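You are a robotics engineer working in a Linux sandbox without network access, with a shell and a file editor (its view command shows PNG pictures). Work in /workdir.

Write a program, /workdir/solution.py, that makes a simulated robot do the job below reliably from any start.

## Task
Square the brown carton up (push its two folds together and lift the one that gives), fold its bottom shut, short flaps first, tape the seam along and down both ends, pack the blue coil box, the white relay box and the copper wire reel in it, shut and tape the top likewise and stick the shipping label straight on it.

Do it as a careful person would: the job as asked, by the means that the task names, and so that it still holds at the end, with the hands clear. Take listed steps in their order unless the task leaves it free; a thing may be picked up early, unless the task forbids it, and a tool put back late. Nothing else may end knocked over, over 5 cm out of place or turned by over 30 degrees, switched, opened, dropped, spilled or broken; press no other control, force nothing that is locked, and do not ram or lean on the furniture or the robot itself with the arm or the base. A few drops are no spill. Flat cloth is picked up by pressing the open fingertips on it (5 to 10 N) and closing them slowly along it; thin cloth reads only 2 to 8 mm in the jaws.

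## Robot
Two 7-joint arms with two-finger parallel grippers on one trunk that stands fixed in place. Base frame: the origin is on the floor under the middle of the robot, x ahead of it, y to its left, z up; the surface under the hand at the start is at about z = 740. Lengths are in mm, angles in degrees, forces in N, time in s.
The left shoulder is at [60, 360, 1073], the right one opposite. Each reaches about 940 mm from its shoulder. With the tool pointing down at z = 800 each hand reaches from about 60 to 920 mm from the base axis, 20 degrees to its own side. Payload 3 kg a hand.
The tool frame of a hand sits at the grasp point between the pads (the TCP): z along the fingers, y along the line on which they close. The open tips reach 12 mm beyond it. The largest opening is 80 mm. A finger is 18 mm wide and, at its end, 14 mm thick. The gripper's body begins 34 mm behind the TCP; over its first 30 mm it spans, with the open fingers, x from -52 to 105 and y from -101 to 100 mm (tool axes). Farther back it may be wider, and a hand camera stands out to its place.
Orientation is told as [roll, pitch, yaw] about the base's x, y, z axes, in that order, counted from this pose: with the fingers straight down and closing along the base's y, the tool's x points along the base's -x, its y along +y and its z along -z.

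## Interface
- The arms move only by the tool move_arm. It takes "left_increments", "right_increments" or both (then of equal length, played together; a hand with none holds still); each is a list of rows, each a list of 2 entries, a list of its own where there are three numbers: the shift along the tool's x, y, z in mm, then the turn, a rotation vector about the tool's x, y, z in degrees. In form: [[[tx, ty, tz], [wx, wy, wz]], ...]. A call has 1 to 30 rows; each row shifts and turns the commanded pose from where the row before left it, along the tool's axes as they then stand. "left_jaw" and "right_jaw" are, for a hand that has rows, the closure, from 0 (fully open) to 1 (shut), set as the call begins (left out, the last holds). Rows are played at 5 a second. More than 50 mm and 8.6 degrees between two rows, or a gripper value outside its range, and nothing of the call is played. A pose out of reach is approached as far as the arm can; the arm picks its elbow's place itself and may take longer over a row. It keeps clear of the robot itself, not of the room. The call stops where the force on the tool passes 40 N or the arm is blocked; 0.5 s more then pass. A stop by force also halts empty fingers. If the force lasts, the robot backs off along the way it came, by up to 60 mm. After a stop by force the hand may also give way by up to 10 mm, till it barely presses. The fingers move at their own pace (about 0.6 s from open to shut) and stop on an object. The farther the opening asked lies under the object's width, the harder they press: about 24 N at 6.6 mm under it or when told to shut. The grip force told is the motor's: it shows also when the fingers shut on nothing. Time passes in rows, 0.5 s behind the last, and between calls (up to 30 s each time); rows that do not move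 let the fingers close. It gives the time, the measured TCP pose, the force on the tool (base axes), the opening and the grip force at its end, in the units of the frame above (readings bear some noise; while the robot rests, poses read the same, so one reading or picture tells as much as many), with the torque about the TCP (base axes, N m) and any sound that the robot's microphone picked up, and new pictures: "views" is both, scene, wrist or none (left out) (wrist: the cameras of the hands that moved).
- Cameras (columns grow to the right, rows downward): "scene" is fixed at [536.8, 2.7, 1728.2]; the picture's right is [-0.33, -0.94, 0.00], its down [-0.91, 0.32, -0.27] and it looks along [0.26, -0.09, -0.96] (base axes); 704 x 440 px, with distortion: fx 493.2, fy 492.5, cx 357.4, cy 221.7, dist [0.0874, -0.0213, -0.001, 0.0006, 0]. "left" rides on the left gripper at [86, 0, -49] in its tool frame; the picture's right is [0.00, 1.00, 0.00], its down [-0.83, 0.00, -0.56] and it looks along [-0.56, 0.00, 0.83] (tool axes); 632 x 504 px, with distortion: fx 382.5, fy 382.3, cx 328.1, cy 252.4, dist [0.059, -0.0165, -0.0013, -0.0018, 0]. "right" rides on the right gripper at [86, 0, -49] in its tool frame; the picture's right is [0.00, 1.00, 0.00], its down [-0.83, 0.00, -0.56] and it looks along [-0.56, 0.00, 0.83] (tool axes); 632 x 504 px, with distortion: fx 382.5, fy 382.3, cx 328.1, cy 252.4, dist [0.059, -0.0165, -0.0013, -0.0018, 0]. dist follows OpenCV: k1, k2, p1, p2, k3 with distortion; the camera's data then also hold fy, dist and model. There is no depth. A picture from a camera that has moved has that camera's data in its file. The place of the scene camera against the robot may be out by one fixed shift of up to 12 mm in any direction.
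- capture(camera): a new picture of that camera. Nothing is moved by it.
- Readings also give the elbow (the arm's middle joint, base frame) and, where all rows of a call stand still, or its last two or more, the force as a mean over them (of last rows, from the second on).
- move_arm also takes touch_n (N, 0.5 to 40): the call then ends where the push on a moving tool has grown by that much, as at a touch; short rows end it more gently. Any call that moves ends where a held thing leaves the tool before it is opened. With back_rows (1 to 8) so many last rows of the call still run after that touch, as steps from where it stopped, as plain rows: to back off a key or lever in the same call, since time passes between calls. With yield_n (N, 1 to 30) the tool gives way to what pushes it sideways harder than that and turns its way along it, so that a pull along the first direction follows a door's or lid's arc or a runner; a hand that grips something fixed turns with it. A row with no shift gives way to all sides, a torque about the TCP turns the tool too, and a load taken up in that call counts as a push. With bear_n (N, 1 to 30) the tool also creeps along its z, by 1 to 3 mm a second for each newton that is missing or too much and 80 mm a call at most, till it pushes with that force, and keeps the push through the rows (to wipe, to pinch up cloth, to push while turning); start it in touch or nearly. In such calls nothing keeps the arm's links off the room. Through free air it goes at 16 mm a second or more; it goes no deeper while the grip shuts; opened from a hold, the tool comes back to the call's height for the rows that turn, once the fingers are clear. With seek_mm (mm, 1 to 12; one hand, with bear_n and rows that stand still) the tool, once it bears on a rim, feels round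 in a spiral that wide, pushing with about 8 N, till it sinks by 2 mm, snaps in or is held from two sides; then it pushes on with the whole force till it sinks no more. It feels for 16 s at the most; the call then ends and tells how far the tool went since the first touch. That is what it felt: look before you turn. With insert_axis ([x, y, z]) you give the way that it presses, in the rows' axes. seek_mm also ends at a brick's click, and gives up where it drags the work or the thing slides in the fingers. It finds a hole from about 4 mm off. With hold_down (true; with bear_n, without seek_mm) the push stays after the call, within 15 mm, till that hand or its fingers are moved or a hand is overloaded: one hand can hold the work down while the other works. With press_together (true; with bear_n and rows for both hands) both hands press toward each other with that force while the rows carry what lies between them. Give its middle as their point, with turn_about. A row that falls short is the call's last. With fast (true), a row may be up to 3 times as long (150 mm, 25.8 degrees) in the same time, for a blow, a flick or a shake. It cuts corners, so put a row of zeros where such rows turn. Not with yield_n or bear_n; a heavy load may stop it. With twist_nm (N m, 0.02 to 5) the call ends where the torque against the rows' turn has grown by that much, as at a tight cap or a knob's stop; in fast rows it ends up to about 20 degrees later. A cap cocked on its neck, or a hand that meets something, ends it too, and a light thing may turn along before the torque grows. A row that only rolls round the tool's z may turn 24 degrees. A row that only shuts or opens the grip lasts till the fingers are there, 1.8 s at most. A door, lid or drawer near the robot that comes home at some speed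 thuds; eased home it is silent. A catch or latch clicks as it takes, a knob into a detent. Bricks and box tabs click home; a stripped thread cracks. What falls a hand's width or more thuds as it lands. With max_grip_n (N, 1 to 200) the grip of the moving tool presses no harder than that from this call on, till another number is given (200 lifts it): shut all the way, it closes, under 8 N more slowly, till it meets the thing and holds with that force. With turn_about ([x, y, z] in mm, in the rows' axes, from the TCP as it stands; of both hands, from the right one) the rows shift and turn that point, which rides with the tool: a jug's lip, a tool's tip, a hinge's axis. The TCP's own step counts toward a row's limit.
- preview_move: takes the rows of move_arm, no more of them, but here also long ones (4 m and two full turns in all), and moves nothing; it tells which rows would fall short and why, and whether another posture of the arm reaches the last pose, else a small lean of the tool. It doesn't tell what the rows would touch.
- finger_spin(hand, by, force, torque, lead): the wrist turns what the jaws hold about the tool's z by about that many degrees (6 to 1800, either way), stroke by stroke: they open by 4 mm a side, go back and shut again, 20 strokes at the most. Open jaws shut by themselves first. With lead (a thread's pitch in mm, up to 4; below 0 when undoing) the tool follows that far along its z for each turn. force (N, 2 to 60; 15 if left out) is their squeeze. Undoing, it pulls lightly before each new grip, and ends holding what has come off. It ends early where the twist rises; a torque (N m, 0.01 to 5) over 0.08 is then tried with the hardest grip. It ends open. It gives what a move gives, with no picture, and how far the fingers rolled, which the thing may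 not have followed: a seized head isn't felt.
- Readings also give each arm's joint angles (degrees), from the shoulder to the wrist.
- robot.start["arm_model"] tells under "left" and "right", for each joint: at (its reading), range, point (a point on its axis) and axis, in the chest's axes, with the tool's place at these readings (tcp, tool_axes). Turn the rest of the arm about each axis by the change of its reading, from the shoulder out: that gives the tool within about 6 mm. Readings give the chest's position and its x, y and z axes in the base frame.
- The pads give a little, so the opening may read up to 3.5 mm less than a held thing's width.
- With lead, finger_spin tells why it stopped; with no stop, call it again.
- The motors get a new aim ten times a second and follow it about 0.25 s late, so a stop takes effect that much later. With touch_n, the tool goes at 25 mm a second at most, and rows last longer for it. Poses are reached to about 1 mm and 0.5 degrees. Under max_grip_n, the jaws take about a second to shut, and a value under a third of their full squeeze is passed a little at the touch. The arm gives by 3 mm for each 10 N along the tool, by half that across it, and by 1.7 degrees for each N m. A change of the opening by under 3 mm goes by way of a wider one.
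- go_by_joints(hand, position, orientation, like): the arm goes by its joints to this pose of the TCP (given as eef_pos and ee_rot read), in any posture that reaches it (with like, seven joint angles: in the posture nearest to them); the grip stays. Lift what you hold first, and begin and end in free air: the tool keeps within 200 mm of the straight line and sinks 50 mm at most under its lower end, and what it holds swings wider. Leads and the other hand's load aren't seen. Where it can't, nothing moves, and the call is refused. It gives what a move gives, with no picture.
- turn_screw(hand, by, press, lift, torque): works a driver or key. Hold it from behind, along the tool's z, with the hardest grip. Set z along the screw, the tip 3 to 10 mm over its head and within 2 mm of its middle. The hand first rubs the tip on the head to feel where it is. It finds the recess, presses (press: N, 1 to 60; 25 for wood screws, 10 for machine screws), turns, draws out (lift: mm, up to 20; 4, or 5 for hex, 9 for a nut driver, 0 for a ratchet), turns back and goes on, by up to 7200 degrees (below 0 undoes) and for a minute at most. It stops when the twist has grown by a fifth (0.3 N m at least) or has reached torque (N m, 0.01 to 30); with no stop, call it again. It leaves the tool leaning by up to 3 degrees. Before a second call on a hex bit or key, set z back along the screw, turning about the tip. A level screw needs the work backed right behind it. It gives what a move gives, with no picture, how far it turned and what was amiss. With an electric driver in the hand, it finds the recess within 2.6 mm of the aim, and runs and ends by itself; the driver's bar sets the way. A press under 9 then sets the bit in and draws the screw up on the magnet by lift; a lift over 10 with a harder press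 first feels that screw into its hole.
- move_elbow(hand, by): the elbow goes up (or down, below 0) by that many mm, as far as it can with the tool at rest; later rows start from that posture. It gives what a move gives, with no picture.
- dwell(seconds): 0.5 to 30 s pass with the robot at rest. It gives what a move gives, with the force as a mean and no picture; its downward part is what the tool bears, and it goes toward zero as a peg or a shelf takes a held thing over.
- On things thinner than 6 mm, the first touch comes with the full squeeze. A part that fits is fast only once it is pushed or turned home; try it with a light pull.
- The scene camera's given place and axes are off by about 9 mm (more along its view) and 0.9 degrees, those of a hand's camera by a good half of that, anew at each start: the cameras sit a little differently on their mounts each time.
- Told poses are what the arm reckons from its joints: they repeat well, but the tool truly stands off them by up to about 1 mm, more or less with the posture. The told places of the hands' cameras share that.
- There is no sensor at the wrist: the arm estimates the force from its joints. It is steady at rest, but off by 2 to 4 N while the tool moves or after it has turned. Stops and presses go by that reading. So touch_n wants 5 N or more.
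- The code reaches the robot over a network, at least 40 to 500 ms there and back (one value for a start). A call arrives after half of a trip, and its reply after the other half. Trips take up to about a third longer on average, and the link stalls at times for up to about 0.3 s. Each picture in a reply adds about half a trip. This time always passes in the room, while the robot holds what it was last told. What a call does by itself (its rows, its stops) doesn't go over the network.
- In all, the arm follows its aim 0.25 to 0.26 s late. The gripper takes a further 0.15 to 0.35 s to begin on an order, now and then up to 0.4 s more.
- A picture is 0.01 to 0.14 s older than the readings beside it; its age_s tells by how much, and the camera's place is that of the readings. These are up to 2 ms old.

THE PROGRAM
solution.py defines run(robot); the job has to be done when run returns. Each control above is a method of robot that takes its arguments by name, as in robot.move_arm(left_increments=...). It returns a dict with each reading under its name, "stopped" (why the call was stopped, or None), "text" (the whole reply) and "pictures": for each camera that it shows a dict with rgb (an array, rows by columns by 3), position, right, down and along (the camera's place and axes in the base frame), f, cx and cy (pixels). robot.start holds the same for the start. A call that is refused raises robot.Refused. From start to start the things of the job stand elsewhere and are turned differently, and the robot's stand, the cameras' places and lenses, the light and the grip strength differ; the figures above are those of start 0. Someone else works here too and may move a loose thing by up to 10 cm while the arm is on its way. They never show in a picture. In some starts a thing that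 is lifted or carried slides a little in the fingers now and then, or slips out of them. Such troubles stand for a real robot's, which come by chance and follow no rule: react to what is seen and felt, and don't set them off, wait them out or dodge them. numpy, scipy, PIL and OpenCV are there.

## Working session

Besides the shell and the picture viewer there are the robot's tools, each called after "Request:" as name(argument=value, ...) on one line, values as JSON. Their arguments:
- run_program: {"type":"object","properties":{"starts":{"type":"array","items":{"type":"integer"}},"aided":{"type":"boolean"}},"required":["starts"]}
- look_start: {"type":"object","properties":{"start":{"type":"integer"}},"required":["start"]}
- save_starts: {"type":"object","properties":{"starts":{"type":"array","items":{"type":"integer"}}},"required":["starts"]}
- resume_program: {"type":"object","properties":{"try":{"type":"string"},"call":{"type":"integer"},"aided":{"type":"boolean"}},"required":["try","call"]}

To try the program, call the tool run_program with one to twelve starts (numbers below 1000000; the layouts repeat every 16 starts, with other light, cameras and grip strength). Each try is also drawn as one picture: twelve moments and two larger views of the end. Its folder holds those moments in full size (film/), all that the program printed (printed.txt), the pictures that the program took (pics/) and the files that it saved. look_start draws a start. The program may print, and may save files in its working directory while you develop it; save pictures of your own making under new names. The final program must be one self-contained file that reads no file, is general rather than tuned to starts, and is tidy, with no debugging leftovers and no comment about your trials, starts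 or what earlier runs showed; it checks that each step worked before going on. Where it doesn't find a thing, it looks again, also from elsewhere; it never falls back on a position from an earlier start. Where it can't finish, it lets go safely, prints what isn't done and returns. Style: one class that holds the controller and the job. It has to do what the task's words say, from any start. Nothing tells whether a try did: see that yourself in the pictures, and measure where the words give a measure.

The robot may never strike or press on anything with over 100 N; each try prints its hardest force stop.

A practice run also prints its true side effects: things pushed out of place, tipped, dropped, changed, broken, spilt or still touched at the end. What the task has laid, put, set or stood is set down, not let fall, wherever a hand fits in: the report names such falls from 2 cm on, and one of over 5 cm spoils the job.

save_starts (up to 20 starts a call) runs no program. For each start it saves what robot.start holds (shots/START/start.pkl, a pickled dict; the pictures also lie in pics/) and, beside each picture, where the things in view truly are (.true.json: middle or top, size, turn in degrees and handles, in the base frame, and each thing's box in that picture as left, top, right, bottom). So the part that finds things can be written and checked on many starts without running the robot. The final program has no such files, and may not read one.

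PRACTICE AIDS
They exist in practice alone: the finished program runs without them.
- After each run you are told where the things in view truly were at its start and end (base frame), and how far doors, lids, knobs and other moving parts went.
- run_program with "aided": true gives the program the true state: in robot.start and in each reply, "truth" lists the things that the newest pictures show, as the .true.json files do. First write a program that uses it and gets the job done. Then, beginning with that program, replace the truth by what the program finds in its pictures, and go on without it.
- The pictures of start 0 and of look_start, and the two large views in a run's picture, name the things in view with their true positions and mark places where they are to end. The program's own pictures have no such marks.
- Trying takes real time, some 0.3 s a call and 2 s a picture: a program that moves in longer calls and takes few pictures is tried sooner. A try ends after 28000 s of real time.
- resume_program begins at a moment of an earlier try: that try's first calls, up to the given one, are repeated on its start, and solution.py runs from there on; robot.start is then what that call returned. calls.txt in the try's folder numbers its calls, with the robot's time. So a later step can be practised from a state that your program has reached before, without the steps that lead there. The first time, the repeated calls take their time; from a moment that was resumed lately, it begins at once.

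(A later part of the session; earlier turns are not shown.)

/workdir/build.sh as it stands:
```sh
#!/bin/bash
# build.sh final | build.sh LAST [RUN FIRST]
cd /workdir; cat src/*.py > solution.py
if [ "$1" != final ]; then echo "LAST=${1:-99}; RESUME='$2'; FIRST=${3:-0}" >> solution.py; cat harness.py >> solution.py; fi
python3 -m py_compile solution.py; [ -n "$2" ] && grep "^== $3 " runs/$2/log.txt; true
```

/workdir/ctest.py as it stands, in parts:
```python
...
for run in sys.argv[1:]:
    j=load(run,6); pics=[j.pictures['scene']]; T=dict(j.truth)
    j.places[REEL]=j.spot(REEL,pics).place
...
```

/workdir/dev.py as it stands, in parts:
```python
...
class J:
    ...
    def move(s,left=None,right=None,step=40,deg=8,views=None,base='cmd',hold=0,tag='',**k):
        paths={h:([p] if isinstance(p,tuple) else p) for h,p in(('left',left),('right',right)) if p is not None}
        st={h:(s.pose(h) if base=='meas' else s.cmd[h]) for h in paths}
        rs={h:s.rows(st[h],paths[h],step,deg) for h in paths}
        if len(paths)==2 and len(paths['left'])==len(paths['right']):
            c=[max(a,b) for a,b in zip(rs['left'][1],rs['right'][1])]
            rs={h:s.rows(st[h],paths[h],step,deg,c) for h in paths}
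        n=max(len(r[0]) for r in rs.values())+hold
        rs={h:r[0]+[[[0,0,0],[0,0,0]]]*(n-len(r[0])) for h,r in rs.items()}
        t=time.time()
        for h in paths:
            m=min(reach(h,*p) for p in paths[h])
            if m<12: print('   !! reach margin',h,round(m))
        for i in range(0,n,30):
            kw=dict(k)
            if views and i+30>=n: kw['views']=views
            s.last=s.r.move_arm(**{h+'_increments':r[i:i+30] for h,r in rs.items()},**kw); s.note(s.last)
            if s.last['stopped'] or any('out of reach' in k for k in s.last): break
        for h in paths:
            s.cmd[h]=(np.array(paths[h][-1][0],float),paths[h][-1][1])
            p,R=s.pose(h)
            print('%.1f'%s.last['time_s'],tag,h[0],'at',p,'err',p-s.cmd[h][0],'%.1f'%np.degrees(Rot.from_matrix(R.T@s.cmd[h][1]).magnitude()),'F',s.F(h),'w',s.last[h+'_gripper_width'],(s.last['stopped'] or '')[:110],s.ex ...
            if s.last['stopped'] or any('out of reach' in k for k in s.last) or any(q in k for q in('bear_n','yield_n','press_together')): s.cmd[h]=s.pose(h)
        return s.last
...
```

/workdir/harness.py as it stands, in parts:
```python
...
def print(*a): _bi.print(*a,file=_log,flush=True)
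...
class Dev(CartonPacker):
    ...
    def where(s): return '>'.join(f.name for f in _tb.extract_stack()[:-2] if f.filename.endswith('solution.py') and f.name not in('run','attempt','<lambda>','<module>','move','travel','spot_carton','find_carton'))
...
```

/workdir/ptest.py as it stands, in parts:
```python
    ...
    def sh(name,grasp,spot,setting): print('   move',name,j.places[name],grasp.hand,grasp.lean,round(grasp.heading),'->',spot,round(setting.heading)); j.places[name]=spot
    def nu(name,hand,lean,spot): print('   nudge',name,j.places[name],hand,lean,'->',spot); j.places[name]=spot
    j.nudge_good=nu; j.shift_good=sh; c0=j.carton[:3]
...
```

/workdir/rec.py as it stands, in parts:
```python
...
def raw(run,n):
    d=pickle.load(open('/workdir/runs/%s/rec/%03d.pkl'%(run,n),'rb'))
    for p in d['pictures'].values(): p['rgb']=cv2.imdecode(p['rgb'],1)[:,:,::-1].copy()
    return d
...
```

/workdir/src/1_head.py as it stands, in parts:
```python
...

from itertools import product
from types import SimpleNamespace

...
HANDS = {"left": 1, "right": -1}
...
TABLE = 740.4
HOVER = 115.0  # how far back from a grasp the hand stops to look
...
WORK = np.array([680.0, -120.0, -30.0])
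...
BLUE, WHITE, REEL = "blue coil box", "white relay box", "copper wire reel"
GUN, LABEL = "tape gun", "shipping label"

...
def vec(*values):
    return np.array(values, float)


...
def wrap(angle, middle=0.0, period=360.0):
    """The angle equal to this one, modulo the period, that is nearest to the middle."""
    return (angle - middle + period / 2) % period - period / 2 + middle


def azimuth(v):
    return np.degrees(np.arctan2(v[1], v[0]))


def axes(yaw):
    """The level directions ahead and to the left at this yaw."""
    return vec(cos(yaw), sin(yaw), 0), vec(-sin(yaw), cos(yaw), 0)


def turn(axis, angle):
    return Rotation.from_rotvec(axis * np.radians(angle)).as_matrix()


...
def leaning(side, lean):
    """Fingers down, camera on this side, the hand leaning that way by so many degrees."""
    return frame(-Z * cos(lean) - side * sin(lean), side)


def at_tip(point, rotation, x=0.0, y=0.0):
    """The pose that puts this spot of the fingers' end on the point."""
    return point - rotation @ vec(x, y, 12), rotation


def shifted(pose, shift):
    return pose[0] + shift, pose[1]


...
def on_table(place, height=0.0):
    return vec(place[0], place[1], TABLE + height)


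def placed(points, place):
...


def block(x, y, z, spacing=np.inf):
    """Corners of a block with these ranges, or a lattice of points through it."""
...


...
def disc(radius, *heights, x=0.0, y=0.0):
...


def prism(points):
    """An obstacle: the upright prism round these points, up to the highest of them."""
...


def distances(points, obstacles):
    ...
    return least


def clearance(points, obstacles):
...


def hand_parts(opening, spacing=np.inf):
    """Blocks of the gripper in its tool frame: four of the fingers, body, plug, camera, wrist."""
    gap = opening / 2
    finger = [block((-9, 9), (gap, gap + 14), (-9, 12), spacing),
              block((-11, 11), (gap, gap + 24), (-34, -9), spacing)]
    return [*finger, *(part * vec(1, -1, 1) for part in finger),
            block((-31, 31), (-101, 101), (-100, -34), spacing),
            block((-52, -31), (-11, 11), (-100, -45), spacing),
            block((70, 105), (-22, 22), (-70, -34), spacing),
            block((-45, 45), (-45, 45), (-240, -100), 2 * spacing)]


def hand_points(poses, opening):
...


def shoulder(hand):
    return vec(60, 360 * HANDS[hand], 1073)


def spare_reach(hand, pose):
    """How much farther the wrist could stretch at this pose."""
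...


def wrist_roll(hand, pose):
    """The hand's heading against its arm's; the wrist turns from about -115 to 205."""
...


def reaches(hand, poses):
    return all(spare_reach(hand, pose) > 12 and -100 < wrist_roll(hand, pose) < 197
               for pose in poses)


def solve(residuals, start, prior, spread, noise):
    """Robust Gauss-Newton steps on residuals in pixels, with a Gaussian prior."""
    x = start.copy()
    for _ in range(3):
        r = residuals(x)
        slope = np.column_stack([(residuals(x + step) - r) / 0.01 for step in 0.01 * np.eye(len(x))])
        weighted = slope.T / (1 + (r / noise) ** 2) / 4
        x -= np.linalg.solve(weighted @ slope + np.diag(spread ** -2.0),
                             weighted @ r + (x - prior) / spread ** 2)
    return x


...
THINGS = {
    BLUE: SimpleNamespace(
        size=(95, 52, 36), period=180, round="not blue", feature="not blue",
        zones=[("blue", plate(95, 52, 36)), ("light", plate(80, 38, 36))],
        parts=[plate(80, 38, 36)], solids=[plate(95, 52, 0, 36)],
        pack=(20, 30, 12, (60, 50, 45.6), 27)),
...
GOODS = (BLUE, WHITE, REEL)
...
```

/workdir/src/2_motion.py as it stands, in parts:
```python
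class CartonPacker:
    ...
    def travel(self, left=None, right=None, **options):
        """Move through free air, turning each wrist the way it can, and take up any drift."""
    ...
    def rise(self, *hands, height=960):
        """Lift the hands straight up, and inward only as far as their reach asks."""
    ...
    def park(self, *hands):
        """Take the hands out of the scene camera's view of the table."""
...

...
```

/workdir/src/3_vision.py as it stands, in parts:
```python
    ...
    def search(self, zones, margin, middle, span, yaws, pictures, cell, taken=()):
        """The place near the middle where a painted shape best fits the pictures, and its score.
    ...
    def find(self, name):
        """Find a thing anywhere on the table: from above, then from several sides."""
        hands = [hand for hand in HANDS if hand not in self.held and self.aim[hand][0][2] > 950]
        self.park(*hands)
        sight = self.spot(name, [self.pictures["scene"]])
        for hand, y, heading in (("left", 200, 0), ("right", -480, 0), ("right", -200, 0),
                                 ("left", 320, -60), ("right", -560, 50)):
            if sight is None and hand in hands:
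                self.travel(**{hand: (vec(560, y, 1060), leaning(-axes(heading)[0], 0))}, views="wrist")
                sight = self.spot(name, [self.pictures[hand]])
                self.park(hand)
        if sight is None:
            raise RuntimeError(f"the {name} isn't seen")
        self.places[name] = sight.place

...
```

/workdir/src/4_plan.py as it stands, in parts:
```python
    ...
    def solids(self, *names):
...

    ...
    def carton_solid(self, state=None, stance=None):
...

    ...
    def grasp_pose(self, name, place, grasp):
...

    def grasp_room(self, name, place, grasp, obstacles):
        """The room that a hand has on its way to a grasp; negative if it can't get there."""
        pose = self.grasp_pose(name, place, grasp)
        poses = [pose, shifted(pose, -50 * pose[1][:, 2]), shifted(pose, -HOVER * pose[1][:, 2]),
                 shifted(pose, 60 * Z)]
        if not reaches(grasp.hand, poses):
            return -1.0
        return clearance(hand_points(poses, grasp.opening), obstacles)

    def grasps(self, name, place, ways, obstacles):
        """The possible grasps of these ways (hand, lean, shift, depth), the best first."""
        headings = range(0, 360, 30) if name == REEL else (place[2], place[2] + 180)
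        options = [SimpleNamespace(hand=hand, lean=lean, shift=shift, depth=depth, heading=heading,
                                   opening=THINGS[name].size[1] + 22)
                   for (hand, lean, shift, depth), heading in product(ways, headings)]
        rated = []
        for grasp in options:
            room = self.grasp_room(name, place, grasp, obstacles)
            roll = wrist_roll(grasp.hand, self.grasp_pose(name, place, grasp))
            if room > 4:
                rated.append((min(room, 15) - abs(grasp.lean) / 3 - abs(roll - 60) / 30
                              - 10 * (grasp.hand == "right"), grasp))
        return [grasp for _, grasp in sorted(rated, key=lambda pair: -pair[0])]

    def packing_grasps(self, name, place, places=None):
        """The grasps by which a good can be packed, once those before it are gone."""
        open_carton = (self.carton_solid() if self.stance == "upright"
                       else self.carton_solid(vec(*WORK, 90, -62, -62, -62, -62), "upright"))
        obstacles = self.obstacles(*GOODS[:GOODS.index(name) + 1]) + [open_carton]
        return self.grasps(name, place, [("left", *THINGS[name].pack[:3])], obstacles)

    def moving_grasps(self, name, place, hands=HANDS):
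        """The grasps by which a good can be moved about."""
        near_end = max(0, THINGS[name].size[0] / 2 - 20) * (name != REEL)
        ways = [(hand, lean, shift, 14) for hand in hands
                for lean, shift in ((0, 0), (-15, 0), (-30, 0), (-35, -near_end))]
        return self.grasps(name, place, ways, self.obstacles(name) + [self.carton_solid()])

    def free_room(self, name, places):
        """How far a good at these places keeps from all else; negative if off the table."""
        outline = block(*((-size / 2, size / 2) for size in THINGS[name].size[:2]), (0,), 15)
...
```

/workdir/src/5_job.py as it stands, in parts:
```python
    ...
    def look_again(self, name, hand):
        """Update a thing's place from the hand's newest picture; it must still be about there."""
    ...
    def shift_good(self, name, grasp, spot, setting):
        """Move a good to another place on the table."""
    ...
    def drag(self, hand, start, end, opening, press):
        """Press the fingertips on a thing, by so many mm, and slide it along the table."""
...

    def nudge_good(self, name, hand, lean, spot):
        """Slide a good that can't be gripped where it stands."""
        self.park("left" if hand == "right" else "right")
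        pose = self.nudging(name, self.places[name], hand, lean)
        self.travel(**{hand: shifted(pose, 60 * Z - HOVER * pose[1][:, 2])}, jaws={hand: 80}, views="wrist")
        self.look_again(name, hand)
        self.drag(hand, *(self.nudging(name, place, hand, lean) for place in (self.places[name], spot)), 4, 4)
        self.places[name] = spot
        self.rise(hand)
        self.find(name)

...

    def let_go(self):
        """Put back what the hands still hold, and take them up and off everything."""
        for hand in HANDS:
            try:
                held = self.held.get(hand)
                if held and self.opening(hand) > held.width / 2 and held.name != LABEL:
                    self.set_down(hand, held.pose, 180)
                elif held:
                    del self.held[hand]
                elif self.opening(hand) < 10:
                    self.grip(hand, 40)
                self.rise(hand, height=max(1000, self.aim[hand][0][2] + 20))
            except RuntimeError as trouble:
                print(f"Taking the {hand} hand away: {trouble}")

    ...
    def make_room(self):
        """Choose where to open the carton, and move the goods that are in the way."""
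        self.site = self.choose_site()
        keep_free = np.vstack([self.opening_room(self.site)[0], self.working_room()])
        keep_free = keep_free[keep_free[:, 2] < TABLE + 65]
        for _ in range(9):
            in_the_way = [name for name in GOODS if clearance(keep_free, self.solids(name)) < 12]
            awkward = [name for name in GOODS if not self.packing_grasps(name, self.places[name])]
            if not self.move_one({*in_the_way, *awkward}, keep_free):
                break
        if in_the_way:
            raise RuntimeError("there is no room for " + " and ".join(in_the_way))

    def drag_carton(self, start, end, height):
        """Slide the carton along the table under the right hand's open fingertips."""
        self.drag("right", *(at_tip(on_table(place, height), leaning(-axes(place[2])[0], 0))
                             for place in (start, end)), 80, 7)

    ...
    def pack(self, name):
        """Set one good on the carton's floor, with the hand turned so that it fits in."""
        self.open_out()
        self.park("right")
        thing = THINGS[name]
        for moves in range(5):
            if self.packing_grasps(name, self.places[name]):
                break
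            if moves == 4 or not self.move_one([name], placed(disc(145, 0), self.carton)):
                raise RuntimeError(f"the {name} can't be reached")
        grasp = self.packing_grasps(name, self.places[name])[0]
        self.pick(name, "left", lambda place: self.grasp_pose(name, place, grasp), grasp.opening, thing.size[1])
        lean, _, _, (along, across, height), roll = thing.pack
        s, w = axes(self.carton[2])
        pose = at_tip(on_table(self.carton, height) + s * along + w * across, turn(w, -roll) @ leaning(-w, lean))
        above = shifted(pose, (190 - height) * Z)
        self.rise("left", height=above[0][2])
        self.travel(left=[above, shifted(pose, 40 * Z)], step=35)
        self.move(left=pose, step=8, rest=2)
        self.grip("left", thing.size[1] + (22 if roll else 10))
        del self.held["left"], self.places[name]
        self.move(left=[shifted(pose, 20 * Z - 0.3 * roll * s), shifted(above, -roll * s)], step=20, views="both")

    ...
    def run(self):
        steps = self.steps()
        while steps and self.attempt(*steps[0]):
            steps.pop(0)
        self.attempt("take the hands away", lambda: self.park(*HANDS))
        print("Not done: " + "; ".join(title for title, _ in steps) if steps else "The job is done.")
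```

```bash
cd /workdir; python3 - <<'E'
p='/workdir/src/1_head.py'; s=open(p).read()
s=s.replace("from itertools import product\n","from functools import lru_cache\nfrom itertools import product\n")
s=s.replace("def hand_parts(","@lru_cache(maxsize=64)\ndef hand_parts(")
s=s.replace('''def shoulder(hand):''','''def hand_room(hand, poses, opening, obstacles):
    """How far a hand keeps from the obstacles at these poses; negative if it can't get there."""
    if not all(spare_reach(hand, pose) > 10 and -100 < wrist_roll(hand, pose) < 197 for pose in poses):
        return -1.0
    points = hand_points(poses, opening)
    points = points[points[:, 2] < max(top for _, top in obstacles) + 25]
    return min(clearance(points, obstacles), points[:, 2].min() - TABLE + 5)


def shoulder(hand):''')
i=s.index("def reaches("); k=s.index("def solve(")
s=s[:i]+s[k:]
open(p,'w').write(s)
p='/workdir/src/4_plan.py'; s=open(p).read()
i=s.index('    def grasp_room')
s=s[:i]+'''    def grasp_room(self, name, place, grasp, obstacles):
        """The room that a hand has on its way to a grasp; negative if it can't get there."""
        pose = self.grasp_pose(name, place, grasp)
        poses = [pose, shifted(pose, -50 * pose[1][:, 2]), shifted(pose, -HOVER * pose[1][:, 2]),
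                 shifted(pose, 60 * Z)]
        return hand_room(grasp.hand, poses, grasp.opening, obstacles)

    def grasps(self, name, place, ways, obstacles):
        """The possible grasps of these ways (hand, lean, shift, depth), the best first."""
        headings = range(0, 360, 30) if name == REEL else (place[2], place[2] + 180)
        rated = []
        for (hand, lean, shift, depth), heading in product(ways, headings):
            grasp = SimpleNamespace(hand=hand, lean=lean, shift=shift, depth=depth, heading=heading,
                                    opening=THINGS[name].size[1] + 22)
            room = self.grasp_room(name, place, grasp, obstacles)
            if room > 4:
                roll = wrist_roll(hand, self.grasp_pose(name, place, grasp))
                rated.append((min(room, 15) - abs(lean) / 3 - abs(roll - 60) / 30
                              - 10 * (hand == "right"), grasp))
        return [grasp for _, grasp in sorted(rated, key=lambda pair: -pair[0])]

    def packing_obstacles(self, name):
        """What will stand round a good when its turn comes to be packed."""
        open_carton = (self.carton_solid() if self.stance == "upright"
                       else self.carton_solid(vec(*WORK, 90, -62, -62, -62, -62), "upright"))
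        return self.obstacles(*GOODS[:GOODS.index(name) + 1]) + [open_carton]

    def packing_grasps(self, name, place, obstacles=None):
        return self.grasps(name, place, [("left", *THINGS[name].pack[:3])],
                           obstacles or self.packing_obstacles(name))

    def moving_grasps(self, name, place, obstacles, hands=HANDS):
        near_end = (THINGS[name].size[0] / 2 - 20) * (name != REEL)
        ways = [(hand, lean, shift, 14) for hand in hands
                for lean, shift in ((0, 0), (-15, 0), (-30, 0), (-35, near_end))]
        return self.grasps(name, place, ways, obstacles)

    def free_room(self, name, places, obstacles):
        """How far a good at each of these places keeps from all else; negative if off the table."""
        outline = block(*((-size / 2, size / 2) for size in THINGS[name].size[:2]), (0,), 15)
        points = np.array([placed(outline, place) for place in places])
        on_it = ((points[..., :2] > self.table[0] + 12) & (points[..., :2] < self.table[1] - 12))
        return np.where(on_it.all(axis=(1, 2)), distances(points, obstacles).min(axis=1), -1)

    def plan_shift(self, name, keep_free, beyond=-60):
        """A grasp, a spot and the grasp there that bring a good on toward packing, or None.

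        The spot is out of the way, fit for packing and as far left as can be, so that room
        remains for the other goods; or else it is one where the left hand can take over.
        """
        start, thing = self.places[name], THINGS[name]
        obstacles, later = self.obstacles(name) + [self.carton_solid()], self.packing_obstacles(name)
        grasps = self.moving_grasps(name, start, obstacles)
        if not grasps:
            return None
        spots = [vec(*spot) for spot in product(range(600, 860, 15), np.arange(beyond, 400, 15),
                                                range(0, thing.period, 30))]
        spots.sort(key=lambda spot: np.linalg.norm(spot[:2] - (600, 400))
                   + abs(wrap(spot[2] - start[2], 0, thing.period)) / 6)
        rooms = self.free_room(name, spots, obstacles) if spots else []

        def for_good(spot):
            return (clearance(keep_free, [prism(placed(thing.solids[0], spot))]) > 18
                    and any(self.grasp_room(name, spot, grasp, later) > 9
                            for grasp in self.packing_grasps(name, spot, later)))

        def for_now(spot):
            return (all(grasp.hand == "right" for grasp in grasps)
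                    and self.moving_grasps(name, spot, obstacles, ["left"]))

        for suits, (least, most) in product((for_good, for_now), ((30, np.inf), (14, 30))):
            suitable = (spot for spot, room in zip(spots, rooms) if least < room <= most and suits(spot))
            for spot in suitable:
                turns = range(0, 360, 30) if name == REEL else (spot[2], spot[2] + 180)
                for grasp in grasps[:4]:
                    for heading in sorted(turns, key=lambda heading: abs(wrap(heading - grasp.heading))):
                        setting = SimpleNamespace(**{**vars(grasp), "heading": heading})
                        if self.grasp_room(name, spot, setting, obstacles) > 9:
                            return grasp, spot, setting
        return None

    def nudging(self, name, place, hand, lean, roll):
        """Shut fingertips on top of a good; the hand leans toward its shoulder."""
        ahead = axes(azimuth(on_table(place) - shoulder(hand)))[0]
        rotation = leaning(ahead, -lean) @ turn(Z, roll)
        position = at_tip(on_table(place, THINGS[name].size[2]), rotation)[0]
        return position + Z * (abs(rotation[2, :2]) @ (9, 14)), rotation

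    def plan_nudge(self, name):
        """A near place to slide a good to, where it can be gripped, and the hand's way; or None."""
        start, obstacles = self.places[name], self.obstacles(name) + [self.carton_solid()]
        if self.moving_grasps(name, start, obstacles):
            return None
        least = min(8, self.free_room(name, [start], obstacles)[0] - 2)
        for distance, heading in product((40, 60, 80, 110), range(0, 360, 20)):
            way = [start + axes(heading)[0] * distance * share for share in (0, 0.25, 0.5, 0.75, 1)]
            if (self.free_room(name, way, obstacles).min() > least
                    and all(self.moving_grasps(name, place, obstacles) for place in way[-2:])):
                for lean, hand, roll in product((0, 20, 35, 45), HANDS, (180, 90, 45, 20, 0, -15)):
                    poses = [self.nudging(name, place, hand, lean, roll) for place in way[::2]]
                    if hand_room(hand, poses, 4, obstacles) > 3:
                        return way[-1], (hand, lean, roll)
        return None

'''
open(p,'w').write(s)
p='/workdir/src/5_job.py'; s=open(p).read()
i=s.index('    def nudge_good'); k=s.index('    def let_go')
s=s[:i]+'''    def nudge_good(self, name, spot, way):
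        """Slide a good that can't be gripped where it stands."""
        hand = way[0]
        self.park("left" if hand == "right" else "right")
        pose = self.nudging(name, self.places[name], *way)
        self.travel(**{hand: shifted(pose, 60 * Z - HOVER * pose[1][:, 2])}, jaws={hand: 80}, views="wrist")
        self.look_again(name, hand)
        self.drag(hand, *(self.nudging(name, place, *way) for place in (self.places[name], spot)), 4, 4)
        self.places[name] = spot
        self.rise(hand)
        self.find(name)

    def move_one(self, names, keep_free):
        """Bring one of these goods a step toward a better place, or another one out of its way."""
        names = sorted(names, key=lambda name: -self.places[name][1])
        others = [name for name in GOODS if names and name in self.places and name not in names]
        for name in names:
            if plan := self.plan_shift(name, keep_free):
                return self.shift_good(name, *plan)
        for name in names:
            if plan := self.plan_nudge(name):
                return self.nudge_good(name, *plan)
        for name in others:
            if plan := self.plan_shift(name, keep_free, self.places[name][1] + 25):
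                return self.shift_good(name, *plan)
        raise RuntimeError("there is no room to move the " + " and the ".join(names))

'''+s[k:]
i=s.index("        for _ in range(9):"); k=s.index("    def drag_carton")
s=s[:i]+'''        for _ in range(10):
            names = [name for name in GOODS if clearance(keep_free, self.solids(name)) < 12
                     or not self.packing_grasps(name, self.places[name])]
            if not names:
                return
            self.move_one(names, keep_free)
        raise RuntimeError("the goods are still in the way")

'''+s[k:]
s=s.replace('''            if moves == 4 or not self.move_one([name], placed(disc(145, 0), self.carton)):
                raise RuntimeError(f"the {name} can't be reached")
''','''            if moves == 4:
                raise RuntimeError(f"the {name} can't be reached")
            self.move_one([name], placed(disc(145, 0), self.carton))
''')
open(p,'w').write(s)
p='/workdir/ptest.py'; s=open(p).read()
s=s.replace("def nu(name,hand,lean,spot): print('   nudge',name,j.places[name],hand,lean,","def nu(name,spot,way): print('   nudge',name,j.places[name],way,")
open(p,'w').write(s)
E
cat > pall.sh <<'E'
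(python3 ptest.py 0 1 2 3 4 5 6 7 > /tmp/pa.txt 2>&1 &  python3 ptest.py 8 9 10 11 12 13 14 15 > /tmp/pb.txt 2>&1; wait); cat /tmp/pa.txt /tmp/pb.txt | sed 's/ coil box//;s/ relay box//;s/copper wire //;s/\.//g;s/  */ /g'
E
bash pall.sh
```

```text
 move blue [613 32 -2] left 0 -2 -> [630 390 0] 0
 nudge white [879 40 -95] ('left', 35, 90) -> [769 40 -95]
 move white [769 40 -95] left 0 85 -> [720 165 30] 30
0 [ 740 -120 0] site [ 640 -120 0] room 21 spare 40 work 53 [2, 1, 8] 15s
 move white [628 133 42] left 0 42 -> [615 390 0] 0
 move reel [811 -6 145] left -15 150 -> [615 300 0] 150
 move blue [679 -17 115] left 0 115 -> [675 210 120] 120
1 [ 726 -207 1] site [ 640 -160 16] room 35 spare 40 work 50 [1, 2, 10] 11s
 move blue [677 31 150] left 0 330 -> [630 285 0] 0
2 [ 723 -187 2] site [ 680 -200 8] room 14 spare 40 work 25 [2, 1, 2] 08s
 move white [ 611 3 -130] left 0 50 -> [615 345 0] 0
 move blue [718 -38 -81] left -15 99 -> [750 180 90] 90
3 [ 740 -220 0] site [ 680 -160 8] room 14 spare 40 work 30 [1, 2, 8] 13s
 move blue [662 25 101] left 0 101 -> [630 285 0] 180
 move white [ 737 -101 116] right -30 296 -> [735 135 0] 180
 move white [735 135 0] left 0 0 -> [750 135 120] 300
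4 [ 740 -270 0] site [ 680 -200 8] room 12 spare 40 work 20 [2, 1, 5] 20s
 move reel [ 701 53 -165] left 0 330 -> [705 150 0] 330
 move white [641 225 54] left 0 54 -> [615 295 0] 0
 move blue [ 705 -53 -149] left 0 31 -> [615 210 90] 90
5 [ 799 -300 -5] site [ 660 -200 8] room 23 spare 40 work 10 [1, 2, 4] 16s
 move reel [630 69 102] left 0 30 -> [615 195 0] 30
 nudge blue [ 752 138 -167] ('left', 0, 180) -> [ 745 177 -167]
6 [ 735 -206 18] site [ 640 -200 16] room 0 spare 40 work -30 [1, 2, 8] 09s
 move blue [750 56 56] left 0 56 -> [630 390 0] 0
 move white [638 22 57] left 0 57 -> [615 285 60] 60
7 [ 755 -190 -1] site [ 680 -160 8] room 26 spare 40 work 43 [2, 1, 4] 12s
 move reel [805 26 61] right -35 210 -> [615 330 0] 240
 move blue [688 -14 74] left 0 74 -> [675 255 30] 30
 nudge white [717 99 113] ('left', 0, 180) -> [686 125 113]
8 [ 708 -200 6] site [ 660 -160 8] room 26 spare 40 work 44 [1, 1, 10] 19s
 move blue [ 724 60 -120] left 0 60 -> [630 390 0] 0
9 [ 694 -136 9] site [ 680 -100 8] room 21 spare 40 work 44 [2, 1, 4] 12s
 move blue [664 168 -26] left -15 -26 -> [810 255 60] 60
10 [712 -24 9] site [640 0 16] room 15 spare 40 work 34 [1, 1, 7] 11s
 move blue [650 156 42] left 0 42 -> [705 255 30] 30
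11 [669 -51 13] site [640 -20 8] room 21 spare 40 work 44 [1, 1, 8] 08s
 move blue [ 676 106 -125] left 0 55 -> [630 390 0] 0
 nudge white [779 104 92] ('left', 0, 180) -> [769 163 92]
 move white [769 163 92] left -30 92 -> [600 285 90] 270
12 [ 740 -111 -7] site [ 640 -100 0] room 20 spare 40 work 46 [2, 2, 2] 12s
 move reel [780 -46 -55] left -15 120 -> [615 330 0] 120
 move blue [ 918 -172 26] right -35 206 -> [630 45 0] 180
 move blue [630 45 0] left -15 0 -> [705 300 60] 60
 nudge white [679 150 85] ('left', 0, 180) -> [641 164 85]
 move white [641 164 85] left -35 85 -> [615 225 120] 300
13 [ 699 -214 13] site [ 660 -180 8] room 7 spare 40 work 18 [1, 2, 10] 19s
 move blue [ 715 79 -171] left 0 9 -> [615 390 90] 90
14 [ 723 -142 7] site [ 680 -100 8] room 27 spare 40 work 45 [2, 2, 1] 07s
 move blue [ 698 84 -157] left 0 23 -> [630 390 0] 0
 move white [665 -39 10] left 0 10 -> [615 285 0] 0
15 [ 678 -210 3] site [ 640 -180 8] room 7 spare 40 work 27 [2, 2, 6] 09s
```

```bash
cd /workdir; python3 - <<'E'
p='/workdir/src/3_vision.py'; s=open(p).read()
s=s.replace('''        self.park(*hands)
        sight = self.spot(name, [self.pictures["scene"]])''','''        if "scene" not in self.pictures or any(abs(self.aim[hand][0][1]) < 500 for hand in hands):
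            self.park(*hands)
        sight = self.spot(name, [self.pictures["scene"]])''')
open(p,'w').write(s)
E
cat > show.py <<'E'
#!/usr/bin/env python3
# show.py RUNGLOB [-a] [from-to] : condensed log
import sys,re,glob
a=sys.argv[1:]; full='-a' in a; rng=[x for x in a[1:] if re.fullmatch(r'\d+-\d+',x)]; lo,hi=map(int,rng[0].split('-')) if rng else (0,9999)
for d in sorted(glob.glob('/workdir/runs/'+a[0]+'*' if '_' not in a[0] else '/workdir/runs/'+a[0])):
    print('---',d.split('/')[-1]); n=0; prev=''
    for l in open(d+'/log.txt'):
        l=l.rstrip(); m=re.match(r' *(\d+) +([\d.]+) (\S+)',l)
        if m: n=int(m[1])
        if not lo<=n<=hi: continue
        if m:
            e=[float(x) for x in re.findall(r' e([\d.]+)',l)]; F=[abs(int(x)) for f in re.findall(r'F\[([^\]]*)\]',l) for x in f.split()]
            if not(full or 'STOP' in l or 'LIM' in l or max(F+[0])>24 or re.search('thud|snap|crack',l)): continue
            l=l.replace(m[3],'>'.join(m[3].split('>')[-2:]))
        elif l.startswith('      ') and not full:
            if n<10 and 'site' not in l and 'None' not in l.split('err')[0]: continue
            e=re.search(r'err \[([^\]]*)\]',l); sh=re.search(r'sh([\d.]+)',l)
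            if '-v' not in a and (e and max(abs(float(x)) for x in e[1].split())<3 or 'err None' in l or 'err  ' in l or 'inhand' in l) and (not sh or float(sh[1])>.68) and 'None err' not in l: continue
            l='%d '%n+l
        l=re.sub(r' +',' ',l).replace('[ ','[').replace(' ]',']').replace('. ',' ').replace('.]',']')
        for x,y in((' coil box',''),(' relay box',''),('copper wire ',''),('shipping ',''),("['left']",'L'),("['right']",'R'),("['scene']",'S'),('carton ','')): l=l.replace(x,y)
        if l.startswith('Not done'): l=l[:60]
        print(l[:230])
E
chmod +x show.py; ./build.sh 3
```

```text
(no output)
```

Request:
run_program(starts=[0,13,8,4], aided=true)

```text
start 0: the program ran to its end; ended at 310 s after 105 calls; force stops 4, the hardest at 41 N; side effects: none; picture: runs/050_start0/film.png
truly, at the start (base frame, mm): brown carton middle [740.0, -120.0, 742.0], turned -90.0 degrees; blue coil box middle [613.0, 32.0, 758.0], turned -2.0 degrees; brown carton inside top [695.0, -120.0, 818.0], turned -90.0 degrees; white relay box middle [879.0, 40.0, 757.0], turned -95.0 degrees; copper wire reel middle [665.0, 240.0, 760.0], turned -168.0 degrees; shipping label middle [843.0, 185.0, 815.0], turned -90.0 degrees; brown carton back bottom flap middle [651.0, -270.0, 751.0], turned to 0.0 degrees (shut 90.0, open 0.0); brown carton back wall middle [740.0, -270.0, 751.0], turned to 178.0 degrees (shut 90.0, open 0.0); brown carton front bottom flap middle [651.0, -120.0, 742.0], turned to 0.0 degrees (shut 90.0, open 0.0); brown carton back top flap middle [829.0, -270.0, 751.0], turned to 0.0 degrees (shut 90.0, open 0.0); brown carton left bottom flap middle [655.0, -85.0, 748.0], turned to 0.0 degrees (shut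 90.0, open 0.0); red tape gun middle [764.0, -491.0, 769.0], turned 10.0 degrees; brown carton left wall middle [740.0, -85.0, 748.0], turned to 2.0 degrees (shut 90.0, open 0.0); brown carton front top flap middle [829.0, -120.0, 742.0], turned to 0.0 degrees (shut 90.0, open 0.0); brown carton left top flap middle [825.0, -85.0, 748.0], turned to 0.0 degrees (shut 90.0, open 0.0)
truly, at the end (base frame, mm): blue coil box middle [598.0, 390.0, 758.0], turned 0.0 degrees; brown carton inside top [610.0, 116.0, 818.0], turned -85.0 degrees; white relay box middle [750.0, 300.0, 757.0], turned 120.0 degrees; copper wire reel middle [678.0, 273.0, 760.0], turned -163.0 degrees; shipping label middle [843.0, 185.0, 815.0], turned -90.0 degrees
truly, parts that move: brown carton back bottom flap turns from 90 (shut) to 0 (open) degrees: 0 at the start, 0 to 0 on the way, 0 at the end; brown carton back wall turns from 90 (shut) to 0 (open) degrees: 178 at the start, 87.9 to 178 on the way, 144.9 at the end; brown carton front bottom flap turns from 90 (shut) to 0 (open) degrees: 0 at the start, 0 to 0.2 on the way, 0.1 at the end; brown carton back top flap turns from 90 (shut) to 0 (open) degrees: 0 at the start, 0 to 0.1 on the way, 0.1 at the end; brown carton left bottom flap turns from 90 (shut) to 0 (open) degrees: 0 at the start, 0 to 0 on the way, 0 at the end; brown carton left wall turns from 90 (shut) to 0 (open) degrees: 2 at the start, 2 to 92.1 on the way, 35.1 at the end; brown carton front top flap turns from 90 (shut) to 0 (open) degrees: 0 at the start, 0 to 0.2 on the way, 0.1 at the end; brown carton left top flap turns from 90 (shut) to 0 (open) degrees: 0 at the start, 0 to 0.6 on the way, 0.6 at the end

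start 13: the program ran to its end; ended at 53 s after 18 calls; force stops 0; side effects: none; picture: runs/050_start13/film.png
truly, at the start (base frame, mm): brown carton middle [699.0, -214.0, 742.0], turned -77.0 degrees; blue coil box middle [918.0, -172.0, 758.0], turned 26.0 degrees; brown carton inside top [656.0, -225.0, 818.0], turned -77.0 degrees; white relay box middle [679.0, 150.0, 757.0], turned 85.0 degrees; copper wire reel middle [780.0, -46.0, 760.0], turned -55.0 degrees; shipping label middle [778.0, 100.0, 815.0], turned -72.0 degrees; brown carton back bottom flap middle [647.0, -381.0, 751.0], turned to 0.0 degrees (shut 90.0, open 0.0); brown carton front bottom flap middle [613.0, -235.0, 742.0], turned to 0.0 degrees (shut 90.0, open 0.0); brown carton left bottom flap middle [608.0, -200.0, 748.0], turned to 0.0 degrees (shut 90.0, open 0.0); brown carton right bottom flap middle [659.0, -414.0, 744.0], turned to -0.0 degrees (shut 90.0, open 0.0); label feeder middle [809.0, 110.0, 777.0], turned -72.0 degrees; brown carton back wall middle [734.0, -360.0, 751.0], turned to 178.0 degrees (shut 90.0, open 0.0); brown carton left wall middle [691.0, -180.0, 748.0], turned to 2.0 degrees (shut 90.0, open 0.0); masking tape middle [840.0, 305.0, 752.0], turned -90.0 degrees; brown carton left top flap middle [773.0, -160.0, 748.0], turned to 0.0 degrees (shut 90.0, open 0.0); brown carton back top flap middle [820.0, -339.0, 751.0], turned to 0.0 degrees (shut 90.0, open 0.0)
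truly, at the end (base frame, mm): brown carton middle [699.0, -214.0, 742.0], turned -77.0 degrees; blue coil box middle [918.0, -172.0, 758.0], turned 26.0 degrees; brown carton inside top [656.0, -225.0, 818.0], turned -77.0 degrees; white relay box middle [679.0, 150.0, 757.0], turned 85.0 degrees; copper wire reel middle [780.0, -46.0, 760.0], turned -55.0 degrees; shipping label middle [778.0, 100.0, 815.0], turned -72.0 degrees; brown carton back bottom flap middle [647.0, -381.0, 751.0], turned to 0.0 degrees (shut 90.0, open 0.0); brown carton right bottom flap middle [659.0, -414.0, 744.0], turned to -0.0 degrees (shut 90.0, open 0.0)
truly, parts that move: brown carton back bottom flap turns from 90 (shut) to 0 (open) degrees: 0 at the start, 0 to 0 on the way, 0 at the end; brown carton front bottom flap turns from 90 (shut) to 0 (open) degrees: 0 at the start, 0 to 0 on the way, 0 at the end; brown carton left bottom flap turns from 90 (shut) to 0 (open) degrees: 0 at the start, 0 to 0 on the way, 0 at the end; brown carton right bottom flap turns from 90 (shut) to 0 (open) degrees: -0 at the start, -0 to -0 on the way, -0 at the end; brown carton back wall turns from 90 (shut) to 0 (open) degrees: 178 at the start, 178 to 178 on the way, 178 at the end; brown carton left wall turns from 90 (shut) to 0 (open) degrees: 2 at the start, 2 to 2 on the way, 2 at the end; brown carton left top flap turns from 90 (shut) to 0 (open) degrees: 0 at the start, 0 to 0 on the way, 0 at the end; brown carton back top flap turns from 90 (shut) to 0 (open) degrees: 0 at the start, 0 to 0 on the way, 0 at the end

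start 8: the program ran to its end; ended at 299 s after 120 calls; force stops 0; side effects: none; picture: runs/050_start8/film.png
truly, at the start (base frame, mm): brown carton middle [708.0, -200.0, 742.0], turned -84.0 degrees; blue coil box middle [688.0, -14.0, 758.0], turned 74.0 degrees; brown carton inside top [664.0, -204.0, 818.0], turned -84.0 degrees; white relay box middle [717.0, 99.0, 757.0], turned 113.0 degrees; copper wire reel middle [805.0, 26.0, 760.0], turned 61.0 degrees; shipping label middle [845.0, 146.0, 815.0], turned -83.0 degrees; label feeder middle [877.0, 150.0, 777.0], turned -83.0 degrees; masking tape middle [790.0, 355.0, 752.0], turned -90.0 degrees; brown carton back bottom flap middle [635.0, -358.0, 751.0], turned to 0.0 degrees (shut 90.0, open 0.0); brown carton right bottom flap middle [643.0, -392.0, 744.0], turned to -0.0 degrees (shut 90.0, open 0.0); brown carton front bottom flap middle [620.0, -209.0, 742.0], turned to 0.0 degrees (shut 90.0, open 0.0); brown carton left bottom flap middle [620.0, -173.0, 748.0], turned to 0.0 degrees (shut 90.0, open 0.0); brown carton back wall middle [724.0, -349.0, 751.0], turned to 178.0 degrees (shut 90.0, open 0.0); brown carton left wall middle [705.0, -165.0, 748.0], turned to 2.0 degrees (shut 90.0, open 0.0); brown carton back top flap middle [812.0, -340.0, 751.0], turned to 0.0 degrees (shut 90.0, open 0.0); brown carton front top flap middle [797.0, -190.0, 742.0], turned to 0.0 degrees (shut 90.0, open 0.0)
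truly, at the end (base frame, mm): blue coil box middle [678.0, 281.0, 758.0], turned 22.0 degrees; white relay box middle [660.0, 389.0, 757.0], turned 119.0 degrees; copper wire reel middle [597.0, 346.0, 760.0], turned 91.0 degrees; shipping label middle [845.0, 146.0, 815.0], turned -83.0 degrees
truly, parts that move: brown carton back bottom flap turns from 90 (shut) to 0 (open) degrees: 0 at the start, 0 to 0 on the way, 0 at the end; brown carton right bottom flap turns from 90 (shut) to 0 (open) degrees: -0 at the start, -0 to -0 on the way, -0 at the end; brown carton front bottom flap turns from 90 (shut) to 0 (open) degrees: 0 at the start, 0 to 0.1 on the way, 0.1 at the end; brown carton left bottom flap turns from 90 (shut) to 0 (open) degrees: 0 at the start, 0 to 0 on the way, 0 at the end; brown carton back wall turns from 90 (shut) to 0 (open) degrees: 178 at the start, 45 to 178 on the way, 102.7 at the end; brown carton left wall turns from 90 (shut) to 0 (open) degrees: 2 at the start, 2 to 135 on the way, 77.3 at the end; brown carton back top flap turns from 90 (shut) to 0 (open) degrees: 0 at the start, 0 to 0.1 on the way, 0.1 at the end; brown carton front top flap turns from 90 (shut) to 0 (open) degrees: 0 at the start, 0 to 0.1 on the way, 0.1 at the end

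start 4: the program ran to its end; ended at 129 s after 58 calls; force stops 0; side effects: none; picture: runs/050_start4/film.png
truly, at the start (base frame, mm): brown carton middle [740.0, -270.0, 742.0], turned -90.0 degrees; blue coil box middle [662.0, 25.0, 758.0], turned 101.0 degrees; brown carton inside top [695.0, -270.0, 818.0], turned -90.0 degrees; white relay box middle [737.0, -101.0, 757.0], turned 116.0 degrees; copper wire reel middle [640.0, 178.0, 760.0], turned -68.0 degrees; shipping label middle [843.0, 35.0, 815.0], turned -90.0 degrees; brown carton back bottom flap middle [651.0, -420.0, 751.0], turned to 0.0 degrees (shut 90.0, open 0.0); brown carton front bottom flap middle [651.0, -270.0, 742.0], turned to 0.0 degrees (shut 90.0, open 0.0); brown carton left bottom flap middle [655.0, -235.0, 748.0], turned to 0.0 degrees (shut 90.0, open 0.0); brown carton right bottom flap middle [655.0, -455.0, 744.0], turned to -0.0 degrees (shut 90.0, open 0.0); brown carton back wall middle [740.0, -420.0, 751.0], turned to 178.0 degrees (shut 90.0, open 0.0); brown carton left wall middle [740.0, -235.0, 748.0], turned to 2.0 degrees (shut 90.0, open 0.0); masking tape middle [790.0, 255.0, 752.0], turned -90.0 degrees
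truly, at the end (base frame, mm): blue coil box middle [662.0, 26.0, 758.0], turned 102.0 degrees; brown carton inside top [695.0, -270.0, 818.0], turned -90.0 degrees; white relay box middle [737.0, -101.0, 757.0], turned 116.0 degrees; copper wire reel middle [640.0, 178.0, 760.0], turned -68.0 degrees; shipping label middle [843.0, 35.0, 815.0], turned -90.0 degrees; brown carton right bottom flap middle [655.0, -455.0, 744.0], turned to -0.0 degrees (shut 90.0, open 0.0); brown carton back bottom flap middle [651.0, -420.0, 751.0], turned to 0.0 degrees (shut 90.0, open 0.0)
truly, parts that move: brown carton back bottom flap turns from 90 (shut) to 0 (open) degrees: 0 at the start, 0 to 0 on the way, 0 at the end; brown carton front bottom flap turns from 90 (shut) to 0 (open) degrees: 0 at the start, 0 to 0 on the way, 0 at the end; brown carton left bottom flap turns from 90 (shut) to 0 (open) degrees: 0 at the start, 0 to 0 on the way, 0 at the end; brown carton right bottom flap turns from 90 (shut) to 0 (open) degrees: -0 at the start, -0 to -0 on the way, -0 at the end; brown carton back wall turns from 90 (shut) to 0 (open) degrees: 178 at the start, 178 to 178 on the way, 178 at the end; brown carton left wall turns from 90 (shut) to 0 (open) degrees: 2 at the start, 2 to 2 on the way, 2 at the end; brown carton left top flap turns from 90 (shut) to 0 (open) degrees: 0 at the start, 0 to 0 on the way, 0 at the end; brown carton front top flap turns from 90 (shut) to 0 (open) degrees: 0 at the start, 0 to 0 on the way, 0 at the end
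```

```bash
cd /workdir; ./show.py 050
```

```text
--- 050_start0
== 0 find the things call 0 t 0.0 cpu 0
== 1 make room call 4 t 16.9 cpu 15
4 site [640 -100 16] room 27 spare 40 table (array([448., -796]), array([1080., 496])) clutter 7
 30 101.6 shift_good>set_down l[750 285 774] e1.8 F[-1 1 1] w44.7 STOP stopped in row 5 (left hand): the force on the tool changed by as much as was asked; the commanded p
Trying to make room: stopped in row 5 (left hand): the force on the tool changed by as much as was asked; the commanded pose now lies on the row's line, as far along as the tool got
 33 112.5 let_go>set_down l[771 39 774] e1.9 F[-1 1 0] w44.7 STOP stopped in row 5 (left hand): the force on the tool changed by as much as was asked; the commanded p
Taking the left hand away: stopped in row 5 (left hand): the force on the tool changed by as much as was asked; the commanded pose now lies on the row's line, as far along as the tool got
34 site [680 -100 8] room 23 spare 40 table (array([448., -796]), array([1080., 496])) clutter 7
== 2 square the up call 44 t 138.6 cpu 19
 90 269.5 square_up>overfold r[666 48 904] e45.3 F[-1 -3 4] w54.6 STOP stopped in row 19 (right hand): the force on the tool passed its limit at 40 N (the readings are fro
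Trying to square the up: stopped in row 19 (right hand): the force on the tool passed its limit at 40 N (the readings are from after the stop); the commanded pose is now the measured one
 94 279.7 square_up>overfold l[648 255 794] e19.0 F[-2 1 2] w55.5 r[677 -108 878] e8.1 F[0 -2 1] w49.8 STOP stopped in row 13 (left hand): the force on the tool passed its limit at 40 N (the readings are from
Trying to square the up: stopped in row 13 (left hand): the force on the tool passed its limit at 40 N (the readings are from after the stop); the commanded pose is now the measured one
 98 290.7 square_up>overfold l[642 255 794] e18.9 F[-1 0 1] w55.5 r[676 -108 879] e10.0 F[1 -1 0] w49.8 STOP stopped in row 13 (left hand): the force on the tool passed its limit at 40 N (the readings are from
Trying to square the up: stopped in row 13 (left hand): the force on the tool passed its limit at 40 N (the readings are from after the stop); the commanded pose is now the measured one
102 302.0 square_up>overfold l[649 253 793] e18.6 F[0 1 3] w55.5 r[676 -109 872] e2.4 F[2 -3 0] w49.8 STOP stopped in row 13 (left hand): the force on the tool passed its limit at 41 N (the readings are from
Trying to square the up: stopped in row 13 (left hand): the force on the tool passed its limit at 41 N (the readings are from after the stop); the commanded pose is now the measured one
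== -1 take the hands away call 104 t 305.7 cpu 22
Not done: square the up; stand it up; shut and tape the bott
--- 050_start13
== 0 find the things call 0 t 0.0 cpu 1
== 1 make room call 4 t 16.0 cpu 15
4 site [680 -200 0] room 7 spare 40 table (array([600., -864]), array([1080., 396])) clutter 8
 6 37.2 shift_good>pick l[759 -17 962] e73.4 F[2 -2 -4] w72.0 LIM7=118 PIC
Trying to make room: left hand out of reach, approached as far as the arm can
 7 38.3 let_go>rise l[758 -16 996] e4.2 F[3 -2 -3] w72.0 LIM7=118
8 site [680 -200 0] room 7 spare 40 table (array([600., -864]), array([1080., 396])) clutter 8
 9 40.6 shift_good>pick l[759 -16 984] e94.8 F[3 -2 -5] w72.0 LIM7=118 PIC
Trying to make room: left hand out of reach, approached as far as the arm can
 10 41.5 let_go>rise l[759 -16 990] e13.5 F[2 -2 -4] w72.0 LIM7=119
Taking the left hand away: left hand out of reach, approached as far as the arm can
11 site [680 -200 0] room 7 spare 40 table (array([600., -864]), array([1080., 396])) clutter 8
 12 43.7 shift_good>pick l[759 -16 976] e87.4 F[2 -2 -3] w72.0 LIM7=118 PIC
Trying to make room: left hand out of reach, approached as far as the arm can
 13 44.6 let_go>rise l[759 -17 983] e17.3 F[2 -3 -4] w72.0 LIM7=119
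Taking the left hand away: left hand out of reach, approached as far as the arm can
14 site [680 -200 0] room 7 spare 40 table (array([600., -864]), array([1080., 396])) clutter 8
 15 46.8 shift_good>pick l[759 -16 974] e84.6 F[2 -2 -4] w72.0 LIM7=118 PIC
Trying to make room: left hand out of reach, approached as far as the arm can
 16 47.7 let_go>rise l[759 -17 980] e19.8 F[2 -2 -4] w72.0 LIM7=118
Taking the left hand away: left hand out of reach, approached as far as the arm can
== -1 take the hands away call 17 t 48.5 cpu 18
Not done: make room; square the up; stand it up; shut and ta
--- 050_start4
== 0 find the things call 0 t 0.0 cpu 0
== 1 make room call 4 t 16.3 cpu 15
4 site [680 -200 8] room 10 spare 40 table (array([552., -792]), array([1080., 348])) clutter 5
 6 37.4 shift_good>pick l[661 24 888] e1.2 F[-1 0 -3] w74.1 LIM7=117 PIC
 7 38.8 shift_good>pick l[661 24 819] e0.7 F[-1 0 -2] w74.1 LIM7=115 PIC
 8 41.4 shift_good>pick l[662 23 773] e1.6 F[0 2 -1] w74.1 LIM7=114
 9 43.4 pick>grip l[662 23 774] e1.7 F[0 2 -1] w51.1 LIM7=114
 10 44.3 set_down>rise l[662 23 818] e1.7 F[0 2 -1] w51.1 LIM7=115
 11 46.5 shift_good>set_down l[637 166 819] e137.1 F[1 0 -2] w51.1 LIM7=118
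Trying to make room: left hand out of reach, approached as far as the arm can
 12 47.9 set_down>rise l[638 166 954] e0.5 F[2 1 -4] w51.1 LIM7=118
18 site [680 -200 8] room 10 spare 40 table (array([552., -792]), array([1080., 348])) clutter 5
 24 68.9 shift_good>set_down l[636 174 820] e129.7 F[-1 1 -1] w51.1 LIM7=118
Trying to make room: left hand out of reach, approached as far as the arm can
 25 70.3 set_down>rise l[635 173 955] e1.8 F[-1 0 -1] w51.1 LIM7=118
31 site [680 -200 8] room 10 spare 40 table (array([552., -792]), array([1080., 348])) clutter 5
 37 91.2 shift_good>set_down l[636 171 820] e132.4 F[1 -1 -1] w51.1 LIM7=118
Trying to make room: left hand out of reach, approached as far as the arm can
 38 92.6 set_down>rise l[636 170 954] e0.8 F[0 0 -2] w51.1 LIM7=118
44 site [680 -200 8] room 10 spare 40 table (array([552., -792]), array([1080., 348])) clutter 5
 50 113.5 shift_good>set_down l[636 167 820] e136.0 F[0 0 -3] w51.1 LIM7=118
Trying to make room: left hand out of reach, approached as far as the arm can
 51 115.0 set_down>rise l[637 167 953] e1.1 F[1 0 -1] w51.1 LIM7=118
== -1 take the hands away call 57 t 124.8 cpu 20
Not done: make room; square the up; stand it up; shut and ta
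--- 050_start8
== 0 find the things call 0 t 0.0 cpu 0
== 1 make room call 4 t 17.1 cpu 16
4 site [640 -180 8] room 26 spare 40 table (array([440., -848]), array([1080., 444])) clutter 6
15 spot reel R None err None [601 330 91]
18 spot reel S [599.6 326 -0] sc0.67 sh0.83 err [-1.4 -4 -0]
Trying to make room: the reel isn't where it was
20 site [680 -160 8] room 23 spare 40 table (array([440., -848]), array([1080., 444])) clutter 6
 21 75.6 shift_good>pick l[689 -14 891] e2.0 F[0 0 1] w73.9 LIM7=113 PIC
 22 76.9 shift_good>pick l[689 -14 821] e2.0 F[0 0 1] w73.9 LIM7=114 PIC
 23 79.4 shift_good>pick l[690 -14 776] e2.0 F[0 -1 0] w73.9 LIM7=113
 24 81.7 pick>grip l[690 -14 777] e2.4 F[0 -1 0] w50.2 LIM7=113
 25 82.9 set_down>rise l[691 -13 876] e2.1 F[-1 0 -1] w50.4 LIM7=112
== 2 square the up call 48 t 127.6 cpu 21
Trying to square the up: the doesn't stay square
111 lying srl [618 74 9 77 0 0 0 0] sc0.51 sh0.42 err [-21.7 -2.2 -0.1] bbf=0 btf=0 fbf=0 lbf=0 ltf=0 rbf=0 rtf=0
111 lying srl [618 74 9 77 0 0 0 0] sc0.51 sh0.42 err [-21.7 -2.2 -0.1] bbf=0 btf=0 fbf=0 lbf=0 ltf=0 rbf=0 rtf=0
Trying to square the up: the isn't seen lying
114 lying srl [615 73 9 77 0 0 0 0] sc0.51 sh0.41 err [-24.7 -2.5 -0.2] bbf=0 btf=0 fbf=0 lbf=0 ltf=0 rbf=0 rtf=0
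114 lying srl [615 73 9 77 0 0 0 0] sc0.51 sh0.41 err [-24.7 -2.5 -0.2] bbf=0 btf=0 fbf=0 lbf=0 ltf=0 rbf=0 rtf=0
Trying to square the up: the isn't seen lying
117 lying srl [616 74 9 77 0 0 0 0] sc0.51 sh0.40 err [-23.9 -2.4 -0.1] bbf=0 btf=0 fbf=0 lbf=0 ltf=0 rbf=0 rtf=0
117 lying srl [616 74 9 77 0 0 0 0] sc0.51 sh0.40 err [-23.9 -2.4 -0.1] bbf=0 btf=0 fbf=0 lbf=0 ltf=0 rbf=0 rtf=0
Trying to square the up: the isn't seen lying
== -1 take the hands away call 119 t 295.2 cpu 26
Not done: square the up; stand it up; shut and tape the bott
```

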